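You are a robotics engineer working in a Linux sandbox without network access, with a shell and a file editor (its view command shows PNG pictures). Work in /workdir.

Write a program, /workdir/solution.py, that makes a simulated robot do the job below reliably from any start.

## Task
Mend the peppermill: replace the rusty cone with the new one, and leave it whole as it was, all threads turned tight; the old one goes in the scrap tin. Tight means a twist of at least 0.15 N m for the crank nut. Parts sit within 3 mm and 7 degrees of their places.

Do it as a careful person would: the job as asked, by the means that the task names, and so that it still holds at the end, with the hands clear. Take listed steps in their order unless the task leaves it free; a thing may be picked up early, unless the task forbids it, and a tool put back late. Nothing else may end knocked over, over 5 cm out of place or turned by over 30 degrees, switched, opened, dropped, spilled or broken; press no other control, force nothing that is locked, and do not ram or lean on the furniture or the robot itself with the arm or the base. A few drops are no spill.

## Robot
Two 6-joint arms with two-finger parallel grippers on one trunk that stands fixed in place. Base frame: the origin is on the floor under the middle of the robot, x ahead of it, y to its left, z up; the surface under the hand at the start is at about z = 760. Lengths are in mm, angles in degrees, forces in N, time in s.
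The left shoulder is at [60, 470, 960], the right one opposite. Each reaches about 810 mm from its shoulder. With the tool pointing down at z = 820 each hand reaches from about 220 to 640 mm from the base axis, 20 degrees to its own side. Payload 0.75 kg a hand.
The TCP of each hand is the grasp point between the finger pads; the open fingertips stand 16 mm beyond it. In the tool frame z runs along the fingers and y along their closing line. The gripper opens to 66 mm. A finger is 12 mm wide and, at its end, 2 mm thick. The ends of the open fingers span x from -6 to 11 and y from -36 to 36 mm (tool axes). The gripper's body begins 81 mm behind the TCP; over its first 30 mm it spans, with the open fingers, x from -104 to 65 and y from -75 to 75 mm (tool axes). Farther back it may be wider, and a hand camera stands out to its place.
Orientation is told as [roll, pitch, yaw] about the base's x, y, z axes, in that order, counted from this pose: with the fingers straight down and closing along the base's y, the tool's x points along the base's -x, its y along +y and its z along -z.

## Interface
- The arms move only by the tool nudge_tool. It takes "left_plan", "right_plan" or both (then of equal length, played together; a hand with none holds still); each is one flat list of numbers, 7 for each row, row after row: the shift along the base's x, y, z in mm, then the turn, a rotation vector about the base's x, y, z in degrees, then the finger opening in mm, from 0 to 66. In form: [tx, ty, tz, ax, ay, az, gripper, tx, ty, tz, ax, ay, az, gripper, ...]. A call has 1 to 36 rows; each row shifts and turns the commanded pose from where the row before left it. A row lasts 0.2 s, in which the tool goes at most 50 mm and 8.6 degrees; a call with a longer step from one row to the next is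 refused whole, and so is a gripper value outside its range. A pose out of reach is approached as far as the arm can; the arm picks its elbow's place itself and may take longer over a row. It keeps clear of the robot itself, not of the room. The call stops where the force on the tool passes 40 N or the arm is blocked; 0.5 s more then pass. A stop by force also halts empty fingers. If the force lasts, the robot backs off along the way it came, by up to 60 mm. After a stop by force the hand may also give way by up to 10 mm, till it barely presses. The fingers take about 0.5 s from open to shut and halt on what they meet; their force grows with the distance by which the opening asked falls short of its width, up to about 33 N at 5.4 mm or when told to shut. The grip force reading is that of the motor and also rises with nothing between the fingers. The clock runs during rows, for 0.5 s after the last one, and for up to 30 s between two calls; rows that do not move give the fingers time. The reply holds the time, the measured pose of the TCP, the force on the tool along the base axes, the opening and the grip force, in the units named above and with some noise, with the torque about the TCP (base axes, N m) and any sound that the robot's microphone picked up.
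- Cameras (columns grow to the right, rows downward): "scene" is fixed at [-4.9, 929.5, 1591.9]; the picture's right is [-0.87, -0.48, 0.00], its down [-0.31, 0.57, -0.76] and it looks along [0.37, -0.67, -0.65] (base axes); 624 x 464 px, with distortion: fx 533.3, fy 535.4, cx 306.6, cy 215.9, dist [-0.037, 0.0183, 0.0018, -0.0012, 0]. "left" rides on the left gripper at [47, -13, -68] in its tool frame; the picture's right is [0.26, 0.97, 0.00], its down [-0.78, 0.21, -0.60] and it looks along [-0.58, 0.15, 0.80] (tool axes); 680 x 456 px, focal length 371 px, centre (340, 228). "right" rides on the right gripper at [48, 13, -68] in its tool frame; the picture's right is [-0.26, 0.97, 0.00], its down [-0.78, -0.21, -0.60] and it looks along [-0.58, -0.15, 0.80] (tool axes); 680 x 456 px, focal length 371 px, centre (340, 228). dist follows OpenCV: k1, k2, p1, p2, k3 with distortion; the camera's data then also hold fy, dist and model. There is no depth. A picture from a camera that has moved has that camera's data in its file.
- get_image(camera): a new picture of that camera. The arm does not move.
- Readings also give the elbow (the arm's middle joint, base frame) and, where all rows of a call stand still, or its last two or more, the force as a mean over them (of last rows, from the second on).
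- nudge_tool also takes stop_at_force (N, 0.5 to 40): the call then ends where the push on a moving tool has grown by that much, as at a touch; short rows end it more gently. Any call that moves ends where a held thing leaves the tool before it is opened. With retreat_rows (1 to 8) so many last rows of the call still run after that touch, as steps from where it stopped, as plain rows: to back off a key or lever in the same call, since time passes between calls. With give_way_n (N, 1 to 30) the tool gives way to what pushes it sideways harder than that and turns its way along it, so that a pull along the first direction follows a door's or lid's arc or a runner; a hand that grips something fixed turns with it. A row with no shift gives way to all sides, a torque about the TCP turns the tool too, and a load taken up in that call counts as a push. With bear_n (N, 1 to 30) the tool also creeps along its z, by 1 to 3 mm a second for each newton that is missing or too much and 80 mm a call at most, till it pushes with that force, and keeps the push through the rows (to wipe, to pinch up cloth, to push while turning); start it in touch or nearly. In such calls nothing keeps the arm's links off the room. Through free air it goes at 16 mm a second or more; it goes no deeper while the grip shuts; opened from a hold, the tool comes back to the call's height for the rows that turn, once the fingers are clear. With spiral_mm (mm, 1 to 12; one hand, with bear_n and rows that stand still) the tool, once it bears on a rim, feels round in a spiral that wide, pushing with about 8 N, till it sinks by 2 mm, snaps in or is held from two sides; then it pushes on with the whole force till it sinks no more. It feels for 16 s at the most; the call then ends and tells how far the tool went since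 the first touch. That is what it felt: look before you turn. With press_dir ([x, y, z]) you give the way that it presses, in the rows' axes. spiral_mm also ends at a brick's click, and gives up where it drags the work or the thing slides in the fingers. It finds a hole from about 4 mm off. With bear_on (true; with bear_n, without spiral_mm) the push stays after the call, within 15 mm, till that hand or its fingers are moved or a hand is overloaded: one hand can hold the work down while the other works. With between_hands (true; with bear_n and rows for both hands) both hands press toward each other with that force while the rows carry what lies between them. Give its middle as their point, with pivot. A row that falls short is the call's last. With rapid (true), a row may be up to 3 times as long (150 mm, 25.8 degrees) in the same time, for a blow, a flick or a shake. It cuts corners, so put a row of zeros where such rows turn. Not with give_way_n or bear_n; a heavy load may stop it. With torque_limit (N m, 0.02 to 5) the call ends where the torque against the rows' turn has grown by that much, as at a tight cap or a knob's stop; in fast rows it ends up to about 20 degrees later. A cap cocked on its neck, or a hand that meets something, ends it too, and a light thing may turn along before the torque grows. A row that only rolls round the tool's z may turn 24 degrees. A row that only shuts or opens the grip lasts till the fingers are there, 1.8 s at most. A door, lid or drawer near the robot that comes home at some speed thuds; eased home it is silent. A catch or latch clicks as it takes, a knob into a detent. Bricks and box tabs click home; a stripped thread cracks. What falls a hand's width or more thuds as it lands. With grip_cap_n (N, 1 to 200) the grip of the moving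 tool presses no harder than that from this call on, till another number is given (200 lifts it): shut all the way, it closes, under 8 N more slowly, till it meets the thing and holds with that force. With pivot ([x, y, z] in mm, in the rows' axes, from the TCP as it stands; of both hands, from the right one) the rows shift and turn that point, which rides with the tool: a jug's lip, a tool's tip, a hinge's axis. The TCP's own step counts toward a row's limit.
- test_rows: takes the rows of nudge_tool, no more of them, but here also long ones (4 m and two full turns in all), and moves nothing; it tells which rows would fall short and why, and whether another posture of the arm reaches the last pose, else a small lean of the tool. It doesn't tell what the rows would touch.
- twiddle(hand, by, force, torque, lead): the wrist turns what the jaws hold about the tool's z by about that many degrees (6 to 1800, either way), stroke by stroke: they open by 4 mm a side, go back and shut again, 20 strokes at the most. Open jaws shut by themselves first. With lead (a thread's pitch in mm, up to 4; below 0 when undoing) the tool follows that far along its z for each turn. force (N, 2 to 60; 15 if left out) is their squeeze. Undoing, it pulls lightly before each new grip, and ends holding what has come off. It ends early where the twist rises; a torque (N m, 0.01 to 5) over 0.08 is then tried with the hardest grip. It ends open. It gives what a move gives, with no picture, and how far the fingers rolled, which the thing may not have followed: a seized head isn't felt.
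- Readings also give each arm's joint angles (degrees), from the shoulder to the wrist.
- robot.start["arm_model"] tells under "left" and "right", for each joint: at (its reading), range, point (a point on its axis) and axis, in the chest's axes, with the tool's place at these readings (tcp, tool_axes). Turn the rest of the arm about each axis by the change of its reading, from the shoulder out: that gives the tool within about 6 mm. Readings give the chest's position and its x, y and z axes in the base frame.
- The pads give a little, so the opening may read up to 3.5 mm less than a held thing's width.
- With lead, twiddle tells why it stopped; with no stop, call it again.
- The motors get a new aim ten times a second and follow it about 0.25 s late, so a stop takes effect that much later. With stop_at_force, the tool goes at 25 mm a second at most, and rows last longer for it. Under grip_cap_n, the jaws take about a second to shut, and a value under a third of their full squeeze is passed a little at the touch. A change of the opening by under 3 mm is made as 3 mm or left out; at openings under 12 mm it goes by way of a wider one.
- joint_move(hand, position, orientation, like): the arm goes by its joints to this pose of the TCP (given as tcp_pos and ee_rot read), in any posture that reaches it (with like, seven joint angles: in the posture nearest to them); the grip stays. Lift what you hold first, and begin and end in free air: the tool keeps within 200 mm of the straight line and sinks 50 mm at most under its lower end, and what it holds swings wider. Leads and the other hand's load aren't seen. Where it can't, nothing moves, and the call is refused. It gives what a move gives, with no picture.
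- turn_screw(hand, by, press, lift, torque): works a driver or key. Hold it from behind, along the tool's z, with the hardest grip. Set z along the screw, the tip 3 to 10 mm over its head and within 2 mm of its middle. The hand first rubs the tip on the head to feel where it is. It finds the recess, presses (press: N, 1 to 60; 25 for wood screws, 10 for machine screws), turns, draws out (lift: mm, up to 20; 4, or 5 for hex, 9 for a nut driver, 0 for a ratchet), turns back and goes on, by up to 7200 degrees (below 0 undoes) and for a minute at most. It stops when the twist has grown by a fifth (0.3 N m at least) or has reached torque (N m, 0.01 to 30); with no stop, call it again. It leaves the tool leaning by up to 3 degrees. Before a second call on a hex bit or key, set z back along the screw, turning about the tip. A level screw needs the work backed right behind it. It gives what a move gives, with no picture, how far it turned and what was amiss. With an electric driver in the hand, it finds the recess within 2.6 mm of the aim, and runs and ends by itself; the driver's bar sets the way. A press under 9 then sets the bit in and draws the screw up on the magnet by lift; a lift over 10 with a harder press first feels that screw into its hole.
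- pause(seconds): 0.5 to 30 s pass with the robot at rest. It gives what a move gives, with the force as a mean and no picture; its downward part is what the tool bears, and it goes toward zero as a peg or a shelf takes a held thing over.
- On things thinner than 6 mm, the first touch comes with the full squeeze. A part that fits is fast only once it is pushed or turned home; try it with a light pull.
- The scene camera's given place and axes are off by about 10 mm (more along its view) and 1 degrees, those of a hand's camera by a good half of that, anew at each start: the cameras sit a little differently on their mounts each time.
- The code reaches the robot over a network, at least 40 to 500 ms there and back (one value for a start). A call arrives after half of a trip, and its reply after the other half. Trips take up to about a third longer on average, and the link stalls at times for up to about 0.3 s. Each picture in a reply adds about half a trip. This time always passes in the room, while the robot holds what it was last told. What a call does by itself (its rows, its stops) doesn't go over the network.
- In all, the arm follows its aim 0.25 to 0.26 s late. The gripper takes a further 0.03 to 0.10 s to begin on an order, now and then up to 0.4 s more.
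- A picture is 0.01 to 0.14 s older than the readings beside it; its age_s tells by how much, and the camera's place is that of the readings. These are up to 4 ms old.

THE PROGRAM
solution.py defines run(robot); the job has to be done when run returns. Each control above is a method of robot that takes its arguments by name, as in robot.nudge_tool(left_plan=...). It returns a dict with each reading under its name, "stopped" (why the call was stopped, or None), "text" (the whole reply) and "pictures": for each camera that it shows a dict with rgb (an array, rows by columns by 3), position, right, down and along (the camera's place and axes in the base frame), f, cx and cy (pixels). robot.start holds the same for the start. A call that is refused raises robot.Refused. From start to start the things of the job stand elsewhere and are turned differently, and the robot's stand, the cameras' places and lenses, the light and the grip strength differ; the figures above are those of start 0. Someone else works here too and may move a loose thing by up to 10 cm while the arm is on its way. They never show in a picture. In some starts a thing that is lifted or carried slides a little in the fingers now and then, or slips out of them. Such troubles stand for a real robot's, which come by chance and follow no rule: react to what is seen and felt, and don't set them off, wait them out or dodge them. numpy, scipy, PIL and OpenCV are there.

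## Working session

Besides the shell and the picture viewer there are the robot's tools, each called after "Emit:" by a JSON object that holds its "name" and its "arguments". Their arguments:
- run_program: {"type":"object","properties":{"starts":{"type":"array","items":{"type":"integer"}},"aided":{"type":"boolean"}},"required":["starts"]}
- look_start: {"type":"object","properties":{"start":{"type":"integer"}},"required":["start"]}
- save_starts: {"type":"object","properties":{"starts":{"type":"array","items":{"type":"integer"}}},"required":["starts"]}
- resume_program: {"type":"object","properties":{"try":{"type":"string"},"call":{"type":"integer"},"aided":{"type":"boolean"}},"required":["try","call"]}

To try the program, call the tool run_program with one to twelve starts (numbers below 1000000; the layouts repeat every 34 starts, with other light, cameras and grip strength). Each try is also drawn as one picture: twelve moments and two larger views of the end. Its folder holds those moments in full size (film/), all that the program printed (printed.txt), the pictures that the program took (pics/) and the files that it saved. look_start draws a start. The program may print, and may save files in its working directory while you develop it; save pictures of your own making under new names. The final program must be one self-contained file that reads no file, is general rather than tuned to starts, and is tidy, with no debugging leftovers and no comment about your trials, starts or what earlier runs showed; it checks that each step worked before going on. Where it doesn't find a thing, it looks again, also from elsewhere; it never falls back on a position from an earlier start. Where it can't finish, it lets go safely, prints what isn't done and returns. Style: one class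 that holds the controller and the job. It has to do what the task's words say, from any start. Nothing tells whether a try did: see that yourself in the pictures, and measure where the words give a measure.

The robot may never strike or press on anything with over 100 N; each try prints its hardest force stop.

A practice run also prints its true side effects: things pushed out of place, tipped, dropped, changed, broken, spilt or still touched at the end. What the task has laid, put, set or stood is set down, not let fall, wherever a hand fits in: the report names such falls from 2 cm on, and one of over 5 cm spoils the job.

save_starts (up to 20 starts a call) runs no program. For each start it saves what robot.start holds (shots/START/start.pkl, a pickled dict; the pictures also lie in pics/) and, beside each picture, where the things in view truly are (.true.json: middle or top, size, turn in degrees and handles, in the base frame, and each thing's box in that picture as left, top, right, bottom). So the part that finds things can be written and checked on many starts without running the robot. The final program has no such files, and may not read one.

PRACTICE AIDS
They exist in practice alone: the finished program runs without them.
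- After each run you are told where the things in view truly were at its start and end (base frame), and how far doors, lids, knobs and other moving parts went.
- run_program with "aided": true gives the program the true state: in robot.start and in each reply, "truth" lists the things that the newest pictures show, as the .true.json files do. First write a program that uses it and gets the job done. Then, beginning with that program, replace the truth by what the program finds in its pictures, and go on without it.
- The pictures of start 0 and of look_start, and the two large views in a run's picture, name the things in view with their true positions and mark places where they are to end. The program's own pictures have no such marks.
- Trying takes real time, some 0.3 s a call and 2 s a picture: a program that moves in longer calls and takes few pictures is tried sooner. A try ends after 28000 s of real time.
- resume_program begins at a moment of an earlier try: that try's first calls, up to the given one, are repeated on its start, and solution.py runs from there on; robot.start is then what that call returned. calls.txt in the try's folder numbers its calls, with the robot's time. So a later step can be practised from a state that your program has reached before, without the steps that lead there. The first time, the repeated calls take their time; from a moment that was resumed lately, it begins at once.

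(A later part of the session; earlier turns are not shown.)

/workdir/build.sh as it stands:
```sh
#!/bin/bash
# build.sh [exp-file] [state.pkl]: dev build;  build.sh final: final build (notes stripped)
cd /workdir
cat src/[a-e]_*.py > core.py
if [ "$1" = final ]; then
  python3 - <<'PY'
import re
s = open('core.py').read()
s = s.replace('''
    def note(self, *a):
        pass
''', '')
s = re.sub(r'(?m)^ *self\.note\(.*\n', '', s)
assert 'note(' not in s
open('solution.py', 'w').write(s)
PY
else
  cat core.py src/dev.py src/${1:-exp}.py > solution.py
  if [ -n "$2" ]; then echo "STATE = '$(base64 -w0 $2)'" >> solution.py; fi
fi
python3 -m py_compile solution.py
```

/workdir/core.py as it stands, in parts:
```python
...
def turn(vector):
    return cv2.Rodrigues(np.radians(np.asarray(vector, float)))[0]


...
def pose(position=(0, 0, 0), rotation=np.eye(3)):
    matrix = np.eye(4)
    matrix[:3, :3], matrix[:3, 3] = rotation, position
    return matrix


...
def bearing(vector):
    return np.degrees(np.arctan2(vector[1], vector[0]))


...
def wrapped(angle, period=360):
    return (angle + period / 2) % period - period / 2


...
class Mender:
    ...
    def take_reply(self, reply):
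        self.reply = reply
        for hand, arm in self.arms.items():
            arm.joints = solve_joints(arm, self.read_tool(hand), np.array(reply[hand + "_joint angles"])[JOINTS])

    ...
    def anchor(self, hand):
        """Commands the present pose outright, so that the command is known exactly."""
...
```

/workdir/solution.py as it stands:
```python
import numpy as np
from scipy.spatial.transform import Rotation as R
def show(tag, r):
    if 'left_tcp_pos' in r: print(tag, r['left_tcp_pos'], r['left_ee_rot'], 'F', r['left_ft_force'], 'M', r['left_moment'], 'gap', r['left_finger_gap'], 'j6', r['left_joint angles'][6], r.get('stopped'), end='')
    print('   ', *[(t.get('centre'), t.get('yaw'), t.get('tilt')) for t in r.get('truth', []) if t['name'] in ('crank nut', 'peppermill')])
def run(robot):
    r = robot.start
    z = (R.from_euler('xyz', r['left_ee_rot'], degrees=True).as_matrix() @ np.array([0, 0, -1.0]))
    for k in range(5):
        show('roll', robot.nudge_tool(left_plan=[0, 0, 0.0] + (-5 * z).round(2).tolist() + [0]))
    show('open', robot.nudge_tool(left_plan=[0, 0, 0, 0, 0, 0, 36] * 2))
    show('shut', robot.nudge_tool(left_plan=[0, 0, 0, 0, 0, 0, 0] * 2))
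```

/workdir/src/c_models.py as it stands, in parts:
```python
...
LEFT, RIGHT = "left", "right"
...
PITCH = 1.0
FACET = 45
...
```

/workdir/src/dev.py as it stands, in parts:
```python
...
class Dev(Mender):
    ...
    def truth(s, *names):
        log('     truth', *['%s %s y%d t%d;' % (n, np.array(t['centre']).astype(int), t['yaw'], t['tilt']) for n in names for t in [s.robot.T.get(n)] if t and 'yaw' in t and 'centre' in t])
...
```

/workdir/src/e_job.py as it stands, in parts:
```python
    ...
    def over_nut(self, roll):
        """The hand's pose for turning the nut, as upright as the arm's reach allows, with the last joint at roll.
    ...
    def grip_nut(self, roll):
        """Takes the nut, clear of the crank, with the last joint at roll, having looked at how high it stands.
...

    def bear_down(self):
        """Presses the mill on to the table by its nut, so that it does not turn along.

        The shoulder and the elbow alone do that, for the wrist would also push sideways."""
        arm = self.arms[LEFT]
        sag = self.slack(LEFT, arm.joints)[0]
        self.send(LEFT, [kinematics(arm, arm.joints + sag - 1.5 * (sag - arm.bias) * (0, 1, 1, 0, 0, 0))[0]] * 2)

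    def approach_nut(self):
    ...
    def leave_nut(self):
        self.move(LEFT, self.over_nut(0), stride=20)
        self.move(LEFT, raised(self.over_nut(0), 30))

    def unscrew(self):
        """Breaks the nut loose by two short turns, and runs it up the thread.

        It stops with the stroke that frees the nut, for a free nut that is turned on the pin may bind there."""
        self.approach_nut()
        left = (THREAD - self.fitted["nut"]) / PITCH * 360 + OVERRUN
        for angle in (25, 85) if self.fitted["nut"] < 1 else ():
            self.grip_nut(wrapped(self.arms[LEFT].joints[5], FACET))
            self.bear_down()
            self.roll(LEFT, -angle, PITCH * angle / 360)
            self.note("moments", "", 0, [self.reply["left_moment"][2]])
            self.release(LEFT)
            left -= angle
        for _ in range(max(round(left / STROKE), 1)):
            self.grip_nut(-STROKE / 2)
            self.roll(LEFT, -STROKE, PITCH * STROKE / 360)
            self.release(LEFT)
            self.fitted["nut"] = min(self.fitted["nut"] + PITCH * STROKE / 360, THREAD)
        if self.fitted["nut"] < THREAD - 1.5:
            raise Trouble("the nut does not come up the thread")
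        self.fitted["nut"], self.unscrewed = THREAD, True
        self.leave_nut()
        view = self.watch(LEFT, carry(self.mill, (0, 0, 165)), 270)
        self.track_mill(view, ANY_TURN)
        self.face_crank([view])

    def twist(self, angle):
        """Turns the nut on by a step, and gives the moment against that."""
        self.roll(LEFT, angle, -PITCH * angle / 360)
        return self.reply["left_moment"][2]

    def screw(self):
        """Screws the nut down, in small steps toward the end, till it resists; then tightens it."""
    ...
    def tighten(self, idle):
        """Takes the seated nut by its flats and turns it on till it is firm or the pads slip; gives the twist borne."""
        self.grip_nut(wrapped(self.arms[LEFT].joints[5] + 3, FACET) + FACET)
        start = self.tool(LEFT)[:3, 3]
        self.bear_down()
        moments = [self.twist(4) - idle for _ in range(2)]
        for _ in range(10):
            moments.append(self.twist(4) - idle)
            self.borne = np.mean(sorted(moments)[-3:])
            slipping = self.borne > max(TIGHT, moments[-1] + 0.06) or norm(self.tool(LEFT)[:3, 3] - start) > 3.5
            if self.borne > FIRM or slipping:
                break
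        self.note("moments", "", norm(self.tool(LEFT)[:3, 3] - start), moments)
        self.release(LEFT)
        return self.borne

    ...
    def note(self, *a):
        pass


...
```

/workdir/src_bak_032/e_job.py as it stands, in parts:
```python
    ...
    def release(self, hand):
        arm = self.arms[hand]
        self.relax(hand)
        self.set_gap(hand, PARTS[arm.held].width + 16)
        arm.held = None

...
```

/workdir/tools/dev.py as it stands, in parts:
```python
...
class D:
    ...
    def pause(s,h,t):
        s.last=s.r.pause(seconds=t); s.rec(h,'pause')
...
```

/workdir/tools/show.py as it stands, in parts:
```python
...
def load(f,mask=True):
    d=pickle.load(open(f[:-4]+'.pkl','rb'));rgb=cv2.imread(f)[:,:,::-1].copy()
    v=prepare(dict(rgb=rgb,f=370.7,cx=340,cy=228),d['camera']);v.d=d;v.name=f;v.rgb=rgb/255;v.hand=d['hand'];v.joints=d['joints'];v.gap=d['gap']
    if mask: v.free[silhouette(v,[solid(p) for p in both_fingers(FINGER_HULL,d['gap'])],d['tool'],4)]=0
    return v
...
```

```bash
cd /workdir; python3 - <<'E'
import glob, re, pickle, numpy as np
rows=[]
for f in sorted(glob.glob('runs/0[3-6]*/log.txt')):
    d=f[:-7]; L=open(f).read().split('\n')
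    nuts=[(int(re.match(r'#(\d+)',l)[1]), float(l.split('gap')[1])) for l in L if re.match(r'#\d+ nut  ',l)]
    if len(nuts)<6 or nuts[0][0]>260: continue
    vs=sorted(int(x.split('/v')[-1][:-4]) for x in glob.glob(d+'v*.pkl'))
    vs=[v for v in vs if v<nuts[0][0]]
    if not vs: continue
    p=pickle.load(open(d+'v%03d.pkl'%vs[-1],'rb'))
    if p['fitted'].get('nut',9)>1: continue
    b=lambda v: np.degrees(np.arctan2(v[1],v[0]))
    ph=(b(p['tool'][:,1])-b(p['mill'][:,0])+22.5)%45-22.5
    mom=[l.split()[-1] for l in L if re.match(r'#\d+ moments',l)][:2]
    rows.append((round(ph,1), nuts[0][1], [g for _,g in nuts[1:4]], np.median([g for _,g in nuts[3:9]]), mom, d[5:-1]))
for r in sorted(rows)[::1]: print(r[0], r[1], r[2], r[3], ','.join(r[4]), r[5])
E
```

```text
-20.8 21.4 [21.1, 21.4, 22.6] 21.5 -15,-10 040_start42
-20.6 21.7 [21.3, 21.7, 21.3] 22.4 -14,-8 044_start110
-20.6 21.7 [21.5, 22.8, 22.6] 21.85 -17,-10 054_start110
-20.2 21.6 [21.6, 22.8, 22.8] 22.5 -10,-13 044_start120
-20.1 21.4 [21.6, 21.4, 22.9] 22.7 -15,-12 047_start154
-19.9 21.8 [21.8, 22.7, 22.4] 21.9 -15,-12 035_start18
-19.1 21.6 [21.6, 22.7, 22.5] 22.0 -11,-10 044_start118
-19.0 21.7 [21.4, 22.5, 22.4] 21.6 -12,-8 034_start16
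-18.2 21.4 [21.4, 21.8, 21.4] 21.4 6,8 032_start0
-17.7 21.5 [21.5, 21.5, 21.5] 21.5 11,11 032_start8
-17.5 21.7 [21.6, 22.7, 22.6] 21.95 -20,-13 044_start113
-17.4 21.7 [21.4, 22.6, 22.2] 21.5 -15,-15 040_start45
-17.0 21.8 [21.7, 22.7, 22.6] 21.5 -14,-13 054_start113
-15.6 21.8 [21.6, 22.6, 22.6] 21.6 -13,-12 043_start102
-15.6 21.8 [22.1, 21.8, 22.1] 21.8 -11,-11 037_start30
-15.6 22.0 [21.8, 22.0, 22.0] 21.9 -9,-10 053_start102
-14.9 21.9 [21.6, 21.9, 21.6] 21.6  032_start9
-13.0 22.3 [21.7, 22.2, 21.7] 21.45 -15,-16 037_start24
-12.0 22.0 [22.0, 21.6, 21.6] 21.5 -16,-13 038_start4
-12.0 22.1 [22.4, 22.4, 22.4] 22.15 -17,-15 047_start174
-12.0 22.4 [22.1, 22.4, 22.4] 21.6 -11,-11 054_start106
-11.7 22.5 [21.8, 22.3, 21.8] 21.5 -17,-11 034_start4
-11.6 22.4 [21.8, 21.8, 22.1] 21.4 -14,-10 043_start106
-10.2 22.7 [21.2, 21.2, 21.2] 21.2 10,10 032_start4
-7.1 22.7 [22.9, 21.4, 21.4] 21.4 -12,-10 043_start107
-6.7 22.6 [22.6, 21.4, 21.4] 21.4 -14,-13 039_start39
-6.2 22.8 [22.8, 21.4, 21.4] 21.4 -13,-17 043_start103
-5.9 22.8 [22.8, 22.8, 21.5] 21.5 -13,-9 053_start137
-5.8 22.8 [22.5, 21.4, 21.4] 21.4 -15,-12 040_start35
-5.8 22.8 [22.8, 21.4, 21.4] 21.4 -12,-14 054_start103
-5.7 22.7 [22.4, 21.8, 21.4] 21.4 -16,-13 037_start26
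-5.7 22.8 [22.8, 21.6, 21.6] 21.6 -14,-9 039_start40
-5.6 22.8 [22.5, 21.4, 21.6] 21.4 -12,-12 039_start35
-5.6 22.8 [22.8, 22.8, 21.6] 21.450000000000003 -11,-8 054_start108
-5.5 22.9 [22.9, 21.5, 21.5] 21.5 -17,-18 044_start116
-5.4 22.8 [22.8, 21.4, 21.4] 21.4 -9,-14 064_start210
-5.2 22.8 [22.8, 21.6, 21.6] 21.6 -14,-11 043_start108
-3.9 22.9 [22.9, 21.4, 21.4] 21.4 -16,-13 039_start63
-3.8 22.9 [22.9, 21.4, 21.4] 21.549999999999997 -18,-14 044_start121
-3.7 22.7 [22.7, 21.6, 21.3] 21.3 -15,-14 035_start19
-3.6 22.8 [22.8, 21.7, 21.3] 21.7 -14,-12 037_start29
-2.0 22.8 [22.8, 22.5, 22.5] 21.4 -16,-10 043_start100
-2.0 23.0 [22.4, 21.8, 21.8] 21.8 -14,-10 040_start66
-1.8 23.0 [22.1, 22.1, 21.8] 21.6 -20,-18 039_start66
-1.5 22.9 [22.9, 21.4, 21.4] 21.5 -12,-9 054_start100
-1.5 23.0 [22.4, 21.7, 21.3] 21.5 -15,-9 038_start32
5.8 22.7 [21.6, 23.0, 23.0] 22.549999999999997 -17,-10 053_start123
5.8 22.8 [21.7, 22.8, 22.4] 21.7 -18,-11 035_start21
6.8 22.8 [21.9, 22.8, 22.5] 21.6 -20,-11 038_start31
7.2 22.6 [21.7, 22.8, 22.6] 21.75 -18,-8 035_start17
7.3 22.8 [21.3, 22.8, 22.8] 22.35 -18,-10 044_start119
7.7 22.8 [21.3, 21.6, 22.8] 21.3 -24,-12 043_start104
7.9 22.6 [22.6, 21.4, 21.4] 22.0 -20,-14 047_start138
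8.1 22.6 [21.4, 21.4, 22.9] 21.4 -22,-10 047_start172
8.2 22.6 [22.6, 21.4, 22.6] 21.4 -23,-8 039_start36
9.4 22.5 [22.5, 22.0, 22.5] 21.5 -20,-14 035_start20
9.6 22.4 [21.8, 22.4, 21.6] 21.6 -19,-9 040_start61
9.9 22.1 [22.4, 21.6, 22.7] 22.7 -21,-9 047_start156
9.9 22.4 [21.8, 22.1, 21.6] 21.3 -18,-12 039_start61
9.9 22.5 [21.7, 22.1, 21.8] 21.299999999999997 -16,-9 037_start27
10.2 22.6 [21.2, 21.2, 21.2] 21.2  032_start10
11.6 22.3 [21.4, 22.6, 22.1] 21.45 -16,-10 035_start22
11.7 22.3 [21.4, 22.6, 22.6] 21.6 -16,-10 038_start22
12.9 22.4 [21.8, 22.8, 22.8] 21.8 -17,-15 035_start23
13.5 22.4 [21.6, 21.6, 21.6] 21.6 11,13 032_start2
14.1 22.0 [22.4, 22.7, 22.7] 22.2 -15,-13 043_start105
14.6 22.0 [21.6, 21.3, 22.9] 22.9 -18,-8 054_start105
14.9 21.6 [21.2, 22.8, 22.8] 22.6 -16,-11 054_start114
15.2 22.0 [21.2, 22.8, 22.8] 22.8 -13,-12 044_start114
15.5 21.8 [21.8, 22.7, 22.7] 21.950000000000003 -15,-10 034_start12
15.5 21.9 [21.6, 22.8, 22.7] 21.65 -14,-13 034_start13
15.8 21.8 [21.4, 22.8, 22.8] 22.6 -14,-4 054_start115
15.9 21.6 [21.2, 22.7, 22.7] 22.7 -14,-17 054_start101
15.9 21.8 [21.6, 22.8, 22.8] 22.3 -13,-11 044_start115
15.9 22.0 [21.6, 22.7, 22.3] 21.8 -15,-13 043_start101
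16.0 21.8 [21.4, 22.8, 22.6] 21.75 -14,-13 038_start33
18.1 21.6 [21.3, 22.9, 22.9] 22.7 -15,-10 053_start112
18.2 21.8 [21.3, 22.9, 22.9] 22.7 -17,-12 044_start112
18.2 21.8 [22.7, 22.7, 22.7] 22.7 -9,-7 040_start44
18.3 21.7 [22.6, 22.7, 22.6] 21.6 -13,-8 038_start10
18.3 21.8 [22.0, 22.8, 22.8] 22.8 -13,-11 040_start41
18.4 21.5 [21.5, 22.9, 22.9] 22.450000000000003 -14,-14 053_start177
18.4 21.8 [21.5, 22.9, 22.9] 22.450000000000003 -12,-10 047_start177
18.5 21.6 [22.1, 22.8, 22.8] 22.8 -13,-14 043_start109
19.2 21.4 [21.4, 22.8, 22.1] 21.4 -17,-14 034_start15
19.3 21.6 [21.2, 22.3, 21.4] 21.5 -16,-27 033_start15
19.3 21.6 [21.4, 22.8, 22.6] 22.0 -18,-9 053_start117
19.7 21.6 [21.6, 22.8, 22.8] 21.8 -14,-13 044_start117
20.0 21.4 [21.4, 22.9, 22.9] 22.6 -16,-15 044_start111
20.0 21.6 [21.6, 22.2, 21.6] 21.450000000000003 -18,-11 034_start9
20.1 21.6 [21.6, 22.3, 21.4] 21.4 -14,-5 040_start43
22.5 21.4 [21.4, 22.7, 22.6] 22.0 -14,-14 037_start28
22.5 21.4 [21.6, 22.5, 21.9] 21.4 -18,-12 039_start62
```

```bash
cd /workdir && grep -n "FACET\|NUT_WIDTH\|THREAD\b.*=\|PITCH.*=" src/[a-d]_*.py | head; sed -n '/^# The/,+3p' src/c_models.py | head -40; ls runs/064_start210/state*; grep -n "saved" runs/064_start210/log.txt
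```

```text
src/c_models.py:94:NUT_WIDTH = 24
src/c_models.py:95:PARTS = {"nut": part(NUT, 170, [(0, 10.5, NUT_WIDTH)], (183,), (0, 90, 123, 180)),
src/c_models.py:102:THREAD = 6.0
src/c_models.py:103:PITCH = 1.0
src/c_models.py:104:FACET = 45
# The hand. Finger corners are in the tool's axes, y counted outward from the finger's inner face.

LEFT, RIGHT = "left", "right"
OTHER = {LEFT: RIGHT, RIGHT: LEFT}
# The arm: the distances from the TCP to the wrist and to the hand's middle, and the longest useful stretch from
# shoulder to wrist. For each joint: how far it sags for each millimetre that a degree of it lifts the hand, its
# friction play, which grows with the load, how much more it may stick at rest, the smallest step that is asked of
# it, and the step that is sure to free it.
# The trunk, from the chest: a deck that carries the two arms' feet.

TRUNK = [block((-150, 178), (-620, 620), (-172, -122)),
         *(lathe([(95, -122), (75, 30)], 60, y, 12) for y in (-470, 470))]
# The mill stands on its origin with x along the crank; each part has its origin under its own middle.

PLATE = [block((-54.4, 54.4), (-54.4, 54.4), (70, 76.8))]
BASE = [block((-56.8, 56.8), (-56.8, 56.8), (0, 7.5)), block((-49.8, 49.8), (-49.8, 49.8), (6.5, 71.5)), *PLATE,
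# The table is charted in square cells. The things at its back are no higher than WALL.

CELL = 4
WALL = 270
runs/064_start210/state_105.pkl
runs/064_start210/state_225.pkl
runs/064_start210/state_38.pkl
runs/064_start210/state_50.pkl
runs/064_start210/state_75.pkl
1:== saved 38 {'old cone': 0.0, 'hopper': 0.0, 'lid': 0.0, 'crank': 0.0, 'nut': 0.0} 06:53:01
4:== saved 50 {'old cone': 0.0, 'hopper': 0.0, 'lid': 0.0, 'crank': 0.0, 'nut': 0.0} 06:53:48
12:== saved 75 {'old cone': 0.0, 'hopper': 0.0, 'lid': 0.0, 'crank': 0.0, 'nut': 0.0} 06:54:50
20:== saved 105 {'old cone': 0.0, 'hopper': 0.0, 'lid': 0.0, 'crank': 0.0, 'nut': 0.0} 06:55:54
56:== saved 225 {'old cone': 0.0, 'hopper': 0.0, 'lid': 0.0, 'crank': 0.0, 'nut': 6.0} 07:00:50
```

```bash
cd /workdir && cp -r src src_bak_063 && python3 - <<'E'
s=open('src/e_job.py').read()
s=s.replace('''    def bear_down(self):
''','''    def grip_flats(self, roll):
        """Takes the nut near this roll, feeling for its flats; held by its corners, it may snap the wrong way round."""
        self.grip_nut(roll)
        for shift in (FACET / 3, -FACET / 3):
            if self.reply["left_finger_gap"] > FLATS:
                self.release(LEFT)
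                self.grip_nut(roll + shift)

    def bear_down(self):
''')
open('src/e_job.py','w').write(s)
s=open('src/c_models.py').read()
s=s.replace('FACET = 45\n','FACET = 45\nFLATS = 22.3\n')
open('src/c_models.py','w').write(s)
E
sed -n 80,108p src/c_models.py
cat > src/exp7.py <<'E'
def nut(m):
    T = m.robot.T; return '%s/%s %s t%s' % (T['crank nut']['yaw'], T['peppermill']['yaw'], T['crank nut']['centre'][:2], T['crank nut']['tilt'])
def exp(m, L):
    r = m.robot.start
    z = (Rotation.from_euler('xyz', r['left_ee_rot'], degrees=True).as_matrix() @ np.array([0, 0, -1.0]))
    if r['left_finger_gap'] > 22.3: m.robot.nudge_tool(left_plan=[0, 0, 0.0] + (-5 * z).round(2).tolist() + [0])
    m.take_reply(m.robot.pause(seconds=0.5))
    m.arms[L].gap = 0; m.busy = L; m.arms[L].width = 24
    m.anchor(L); m.release(L); m.leave_nut(); m.approach_nut()
    print('begin', nut(m))
    roll = wrapped(FACET / 2 - bearing((inv(m.mill) @ m.over_nut(0))[:, 1]), FACET)
    for k in range(4):
        m.grip_flats(roll); print('grip', m.reply['left_finger_gap'], nut(m)); m.bear_down()
        out = []
        for j in range(4):
            out.append('%.2f F%.0f g%.1f %s' % (m.twist(-5), m.reply['left_ft_force'][2], m.reply['left_finger_gap'], nut(m).split()[0]))
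        print('   ', ' | '.join(out), nut(m))
        m.release(L); roll = wrapped(m.arms[L].joints[5] - 5, FACET)
E
./build.sh exp7 runs/064_start210/state_105.pkl
```

```text
CRANK = [block((-9.95, 9.95), (-9.95, 9.95), (0, 10)), block((9.9, 74.5), (-5.9, 5.9), (0.5, 4.6)),
         lathe([(6.4, 5.3), (10.75, 11.2), (10.75, 30.3), (6.1, 34.8)], 66), ring(5.5, 10, sides=4)]
NUT = [lathe([(11.75, 0), (11.75, 14.2), (7.8, 18.6), (2, 20.2)]), ring(3.8, 0)]
NUT_OVERTURNED = pose((0, 0, 14.2), DOWN)


def part(shape, seat, holds, steps, tilts, topple=28, sure=0.3, hand=LEFT):
    """seat is its height on the mill. holds are the x, z and width of the places where it can be pinched, the first
    being the one for fitting it. On its way down the shaft it passes the steps. It can rest at the tilts, and rocks
    upright from a tilt up to topple. A fit that scores sure is believed. The hand brings it to its end."""
    return SimpleNamespace(shape=shape, seat=seat, holds=holds, steps=steps, tilts=tilts, topple=topple, sure=sure,
                           hand=hand, corners=np.unique(np.vstack([body.ends[:, 0] for body in shape]), axis=0))


NUT_WIDTH = 24
PARTS = {"nut": part(NUT, 170, [(0, 10.5, NUT_WIDTH)], (183,), (0, 90, 123, 180)),
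         "crank": part(CRANK, 160, [(0, 8.5, 20), (66, 20, 21.5)], (183, 170), (0, 88, -88, 180), 20),
         "lid": part(LID, 132, [(0, 23.5, 20), (0, 4, 58)], (183, 170, 161, 138), (0, 137, 180), 55, 0.23),
         "hopper": part(HOPPER, 78, [(0, 48, 60), (0, 18, 53)], (122, 84), (0, 87, 180)),
         "old cone": part(CONE, 84, [(0, 31.5, 18), (0, 6, 33)], (), (0, 105), sure=0.2, hand=RIGHT),
         "new cone": part(CONE, 84, [(0, 31.5, 18), (0, 6, 33)], (183, 170, 161), (0, 27, 105), sure=0.2)}
DROOPS = [pose(rotation=turn([0, angle, 0])) for angle in (0, 5.5, 11)]
THREAD = 6.0
PITCH = 1.0
FACET = 45
FLATS = 22.3

# The table is charted in square cells. The things at its back are no higher than WALL.
```

Emit:
{"name": "resume_program", "arguments": {"try": "063_start210", "call": 149, "aided": true}}

```text
start 210: the program ran to its end; ended at 442 s after 80 calls; force stops 0; side effects: none; picture: runs/069_start210/film.png
truly, at the start (base frame, mm): peppermill middle [331.0, 85.0, 851.0], turned -96.0 degrees; new cone middle [305.0, 269.0, 774.0], turned 41.0 degrees; brass hopper middle [337.0, 84.0, 868.0], turned -96.0 degrees; hopper lid middle [337.0, 84.0, 906.0], turned -96.0 degrees; mill crank middle [334.0, 51.0, 938.0], turned -96.0 degrees; crank nut middle [337.0, 84.0, 940.0], turned -96.0 degrees; scrap top [395.0, -211.0, 764.0], turned -101.0 degrees; scrap tin middle [395.0, -211.0, 772.0], turned -101.0 degrees; spares board middle [398.0, 279.0, 771.0], turned -93.0 degrees; peppermill leaflet middle [664.0, 57.0, 893.0], turned -93.0 degrees
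truly, at the end (base frame, mm): peppermill middle [331.0, 84.0, 851.0], turned -95.0 degrees; new cone middle [273.0, 344.0, 779.0], turned 164.0 degrees; brass hopper middle [337.0, 84.0, 868.0], turned -95.0 degrees; hopper lid middle [337.0, 83.0, 906.0], turned -95.0 degrees; mill crank middle [334.0, 49.0, 938.0], turned -95.0 degrees; crank nut middle [337.0, 83.0, 941.0], turned -103.0 degrees; scrap top [395.0, -211.0, 764.0], turned -101.0 degrees; spares board middle [398.0, 279.0, 771.0], turned -93.0 degrees; scrap tin middle [395.0, -211.0, 772.0], turned -101.0 degrees; peppermill leaflet middle [664.0, 57.0, 893.0], turned -93.0 degrees
begin -104.0/-95.0 [337.0, 83.0] t1
grip 22.1 -104.0/-95.0 [337.0, 83.0] t1
    -0.42 F14 g22.4 -104.0/-95.0 | -0.44 F14 g22.8 -104.0/-95.0 | -0.26 F12 g22.6 -104.0/-95.0 | -0.11 F14 g22.0 -104.0/-95.0 -104.0/-95.0 [337.0, 83.0] t1
grip 21.8 -104.0/-95.0 [337.0, 83.0] t1
    -0.25 F11 g21.6 -104.0/-95.0 | -0.34 F11 g21.6 -104.0/-95.0 | -0.45 F10 g21.8 -104.0/-95.0 | -0.38 F10 g22.4 -104.0/-95.0 -104.0/-95.0 [337.0, 83.0] t1
grip 21.8 -104.0/-95.0 [337.0, 83.0] t1
    -0.45 F10 g22.2 -104.0/-95.0 | -0.41 F9 g22.5 -104.0/-95.0 | -0.27 F13 g22.6 -103.0/-95.0 | -0.08 F11 g22.0 -103.0/-95.0 -103.0/-95.0 [337.0, 83.0] t1
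grip 22.2 -103.0/-95.0 [337.0, 83.0] t1
    -0.13 F11 g21.7 -103.0/-95.0 | -0.34 F10 g21.4 -103.0/-95.0 | -0.45 F10 g21.8 -103.0/-95.0 | -0.46 F8 g22.4 -103.0/-95.0 -103.0/-95.0 [337.0, 83.0] t1
```

Emit:
{"name": "resume_program", "arguments": {"try": "063_start210", "call": 140, "aided": true}}

```text
start 210: the program ran to its end; ended at 408 s after 64 calls; force stops 0; side effects: none; picture: runs/070_start210/film.png
truly, at the start (base frame, mm): peppermill middle [331.0, 85.0, 851.0], turned -96.0 degrees; new cone middle [305.0, 269.0, 774.0], turned 41.0 degrees; brass hopper middle [337.0, 84.0, 868.0], turned -96.0 degrees; hopper lid middle [337.0, 84.0, 906.0], turned -96.0 degrees; mill crank middle [334.0, 51.0, 938.0], turned -96.0 degrees; crank nut middle [337.0, 84.0, 940.0], turned -96.0 degrees; scrap top [395.0, -211.0, 764.0], turned -101.0 degrees; scrap tin middle [395.0, -211.0, 772.0], turned -101.0 degrees; spares board middle [398.0, 279.0, 771.0], turned -93.0 degrees; peppermill leaflet middle [664.0, 57.0, 893.0], turned -93.0 degrees
truly, at the end (base frame, mm): peppermill middle [331.0, 85.0, 851.0], turned -95.0 degrees; new cone middle [273.0, 344.0, 779.0], turned 164.0 degrees; brass hopper middle [337.0, 84.0, 868.0], turned -95.0 degrees; hopper lid middle [337.0, 84.0, 906.0], turned -95.0 degrees; mill crank middle [334.0, 51.0, 938.0], turned -95.0 degrees; crank nut middle [337.0, 84.0, 941.0], turned -29.0 degrees; scrap top [395.0, -211.0, 764.0], turned -101.0 degrees; spares board middle [398.0, 279.0, 771.0], turned -93.0 degrees; scrap tin middle [395.0, -211.0, 772.0], turned -101.0 degrees; peppermill leaflet middle [664.0, 57.0, 893.0], turned -93.0 degrees
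begin -105.0/-95.0 [337.0, 84.0] t0
grip 22.2 -105.0/-95.0 [337.0, 84.0] t0
    -0.32 F10 g22.2 -100.0/-95.0 | -0.28 F12 g22.2 -95.0/-95.0 | -0.24 F9 g22.2 -90.0/-95.0 | -0.22 F11 g22.1 -85.0/-95.0 -85.0/-95.0 [337.0, 84.0] t0
grip 21.4 -85.0/-95.0 [337.0, 84.0] t0
    -0.15 F9 g21.4 -80.0/-95.0 | -0.14 F9 g21.4 -76.0/-95.0 | -0.13 F9 g21.4 -70.0/-95.0 | -0.13 F10 g21.4 -66.0/-95.0 -66.0/-95.0 [337.0, 84.0] t0
grip 21.4 -65.0/-95.0 [337.0, 84.0] t0
    -0.06 F13 g21.4 -61.0/-95.0 | -0.12 F10 g21.4 -56.0/-95.0 | -0.10 F11 g21.4 -51.0/-95.0 | -0.12 F11 g21.4 -46.0/-95.0 -46.0/-95.0 [337.0, 84.0] t0
grip 21.8 -46.0/-95.0 [337.0, 84.0] t0
    -0.11 F13 g21.7 -43.0/-95.0 | -0.15 F12 g21.6 -39.0/-95.0 | -0.16 F11 g21.6 -34.0/-95.0 | -0.07 F12 g21.6 -29.0/-95.0 -29.0/-95.0 [337.0, 84.0] t0
```

```bash
cd /workdir && python3 - <<'E'
import glob, re
out=[]
for f in sorted(glob.glob('runs/0[45][3479]*/log.txt')+glob.glob('runs/053*/log.txt')):
    L=open(f).read().split('\n'); gap=None; res=[]
    for l in L:
        if re.match(r'#\d+ nut  ',l): gap=float(l.split('gap')[1])
        m=re.match(r'#\d+ moments (\S+) (.*)',l)
        if m and float(m[1])>0: res.append('%.1f:%s'%(gap,m[2].replace(' ',',')))
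    if res: out.append((max(float(r.split(':')[0]) for r in res), f[5:-8], res))
import collections
print(collections.Counter(o[0] for o in out))
for o in sorted(set((a,b,tuple(c)) for a,b,c in out))[-14:]: print(o[1], *o[2])
E
```

```text
Counter({21.4: 13, 21.6: 8, 22.8: 5, 21.5: 5, 21.3: 5, 21.2: 4, 22.3: 1, 22.6: 1, 21.8: 1, 21.7: 1})
044_start112 21.6:14,22,24,28,33,40
044_start114 21.6:16,23,26,27,34,31,31
044_start117 21.6:10,13,16,23,25,35,39
047_start172 21.6:22,31,30,35
053_start112 21.6:10,11,15,18,22,28,32,34
044_start111 21.7:13,19,20,21,28,23,40,42
043_start107 21.8:7,21,21,26,31,41
043_start101 22.3:13,20,22,23,33,26,23,17,8,8,-10,1
043_start102 22.6:14,16,22,26,24,26,18,20,7,4,1,12
043_start100 22.8:8,0,-8,6,19,27,25,33,39
043_start104 22.8:15,8,-21,-5,4,19,21,25,27,31,34,34
043_start106 22.8:14,10,2,-6,-3,13,9,25 22.4:29,31,27,22,15,9,6,1,-17
043_start108 22.8:18,1,7,-3,14,24,25,31,37
054_start108 22.8:22,27,19,15,2,1,-11,8,26,27,37,48
```

```bash
cd /workdir && python3 - <<'E'
s=open('src/e_job.py').read()
old='''        for angle in (25, 85) if self.fitted["nut"] < 1 else ():
            self.grip_nut(wrapped(self.arms[LEFT].joints[5], FACET))
            self.bear_down()
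            self.roll(LEFT, -angle, PITCH * angle / 360)
            self.note("moments", "", 0, [self.reply["left_moment"][2]])
            self.release(LEFT)
            left -= angle
'''
new='''        roll = FACET / 2 - bearing((inv(self.mill) @ self.over_nut(0))[:, 1])
        for angle in (25, 85) if self.fitted["nut"] < 1 else ():
            self.grip_flats(wrapped(roll, FACET))
            self.bear_down()
            self.roll(LEFT, -angle, PITCH * angle / 360)
            self.note("moments", "", 0, [self.reply["left_moment"][2]])
            self.release(LEFT)
            left, roll = left - angle, self.arms[LEFT].joints[5]
'''
assert old in s; s=s.replace(old,new)
old='''        self.grip_nut(wrapped(self.arms[LEFT].joints[5] + 3, FACET) + FACET)
'''
assert old in s; s=s.replace(old,old.replace('grip_nut','grip_flats'))
open('src/e_job.py','w').write(s)
s=open('src/c_models.py').read()
old='''DROOPS = [pose(rotation=turn([0, angle, 0])) for angle in (0, 5.5, 11)]
THREAD = 6.0
'''
new='''DROOPS = [pose(rotation=turn([0, angle, 0])) for angle in (0, 5.5, 11)]

# The nut runs on a thread of this length and pitch. It has a flat every FACET degrees; in a grip across two flats the
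# fingers' gap reads less than FLATS.

THREAD = 6.0
'''
assert old in s; s=s.replace(old,new)
open('src/c_models.py','w').write(s)
E
cat > src/exp8.py <<'E'
def exp(m, L):
    m.take_reply(m.robot.pause(seconds=0.5))
    m.anchor(L); m.anchor('right')
    m.unscrew()
    m.truth('peppermill', 'crank nut')
    m.screw()
    m.truth('peppermill', 'crank nut')
    print(m.tight, m.borne)
E
./build.sh exp8 runs/064_start210/state_105.pkl
```

```text
(no output)
```

Emit:
{"name": "resume_program", "arguments": {"try": "064_start210", "call": 105, "aided": true}}

```text
start 210: the program ran to its end; ended at 789 s after 305 calls; force stops 0; side effects: none; picture: runs/071_start210/film.png
truly, at the start (base frame, mm): peppermill middle [331.0, 85.0, 851.0], turned -96.0 degrees; new cone middle [305.0, 269.0, 774.0], turned 41.0 degrees; brass hopper middle [337.0, 84.0, 868.0], turned -96.0 degrees; hopper lid middle [337.0, 84.0, 906.0], turned -96.0 degrees; mill crank middle [334.0, 51.0, 938.0], turned -96.0 degrees; crank nut middle [337.0, 84.0, 940.0], turned -96.0 degrees; scrap top [395.0, -211.0, 764.0], turned -101.0 degrees; scrap tin middle [395.0, -211.0, 772.0], turned -101.0 degrees; spares board middle [398.0, 279.0, 771.0], turned -93.0 degrees; peppermill leaflet middle [664.0, 57.0, 893.0], turned -93.0 degrees
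truly, at the end (base frame, mm): peppermill middle [329.0, 92.0, 851.0], turned -97.0 degrees; new cone middle [273.0, 344.0, 779.0], turned 171.0 degrees; brass hopper middle [335.0, 92.0, 868.0], turned -97.0 degrees; hopper lid middle [335.0, 92.0, 906.0], turned -97.0 degrees; mill crank middle [328.0, 58.0, 938.0], turned -102.0 degrees; crank nut middle [335.0, 91.0, 940.0], turned -29.0 degrees; scrap top [395.0, -211.0, 764.0], turned -101.0 degrees; spares board middle [398.0, 279.0, 771.0], turned -93.0 degrees; scrap tin middle [395.0, -211.0, 772.0], turned -101.0 degrees; peppermill leaflet middle [664.0, 57.0, 893.0], turned -93.0 degrees
True 0.3333333333333333
```

```bash
cd /workdir && grep -E "nut  |moments|TROUBLE" runs/071_start210/log.txt | sed -e 's/err.*gap/gap/' | (head -6; echo ...; tail -4); ./build.sh final && python3 tools/lint.py && cp solution.py final_072.py && cp -r src src_bak_072 && diff final_061.py final_072.py
```

```text
#120 nut  -0.31 gap 21.4
#122 moments 0.00 -20
#130 nut  0.05 gap 21.3
#132 moments 0.00 -7
#146 nut  1.15 gap 21.4
#155 nut  1.95 gap 21.4
...
blank runs [] lines 1835
507a508,511
> 
> # The nut runs on a thread of this length and pitch. It has a flat every FACET degrees; in a grip across two flats the
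> # fingers' gap reads less than FLATS.
> 
510a515
> FLATS = 22.3
1598a1604,1611
>     def grip_flats(self, roll):
>         """Takes the nut near this roll, feeling for its flats; held by its corners, it may snap the wrong way round."""
>         self.grip_nut(roll)
>         for shift in (FACET / 3, -FACET / 3):
>             if self.reply["left_finger_gap"] > FLATS:
>                 self.release(LEFT)
>                 self.grip_nut(roll + shift)
> 
1626a1640
>         roll = FACET / 2 - bearing((inv(self.mill) @ self.over_nut(0))[:, 1])
1628c1642
<             self.grip_nut(wrapped(self.arms[LEFT].joints[5], FACET))
---
>             self.grip_flats(wrapped(roll, FACET))
1632c1646
<             left -= angle
---
>             left, roll = left - angle, self.arms[LEFT].joints[5]
1681c1695
<         self.grip_nut(wrapped(self.arms[LEFT].joints[5] + 3, FACET) + FACET)
---
>         self.grip_flats(wrapped(self.arms[LEFT].joints[5] + 3, FACET) + FACET)
```

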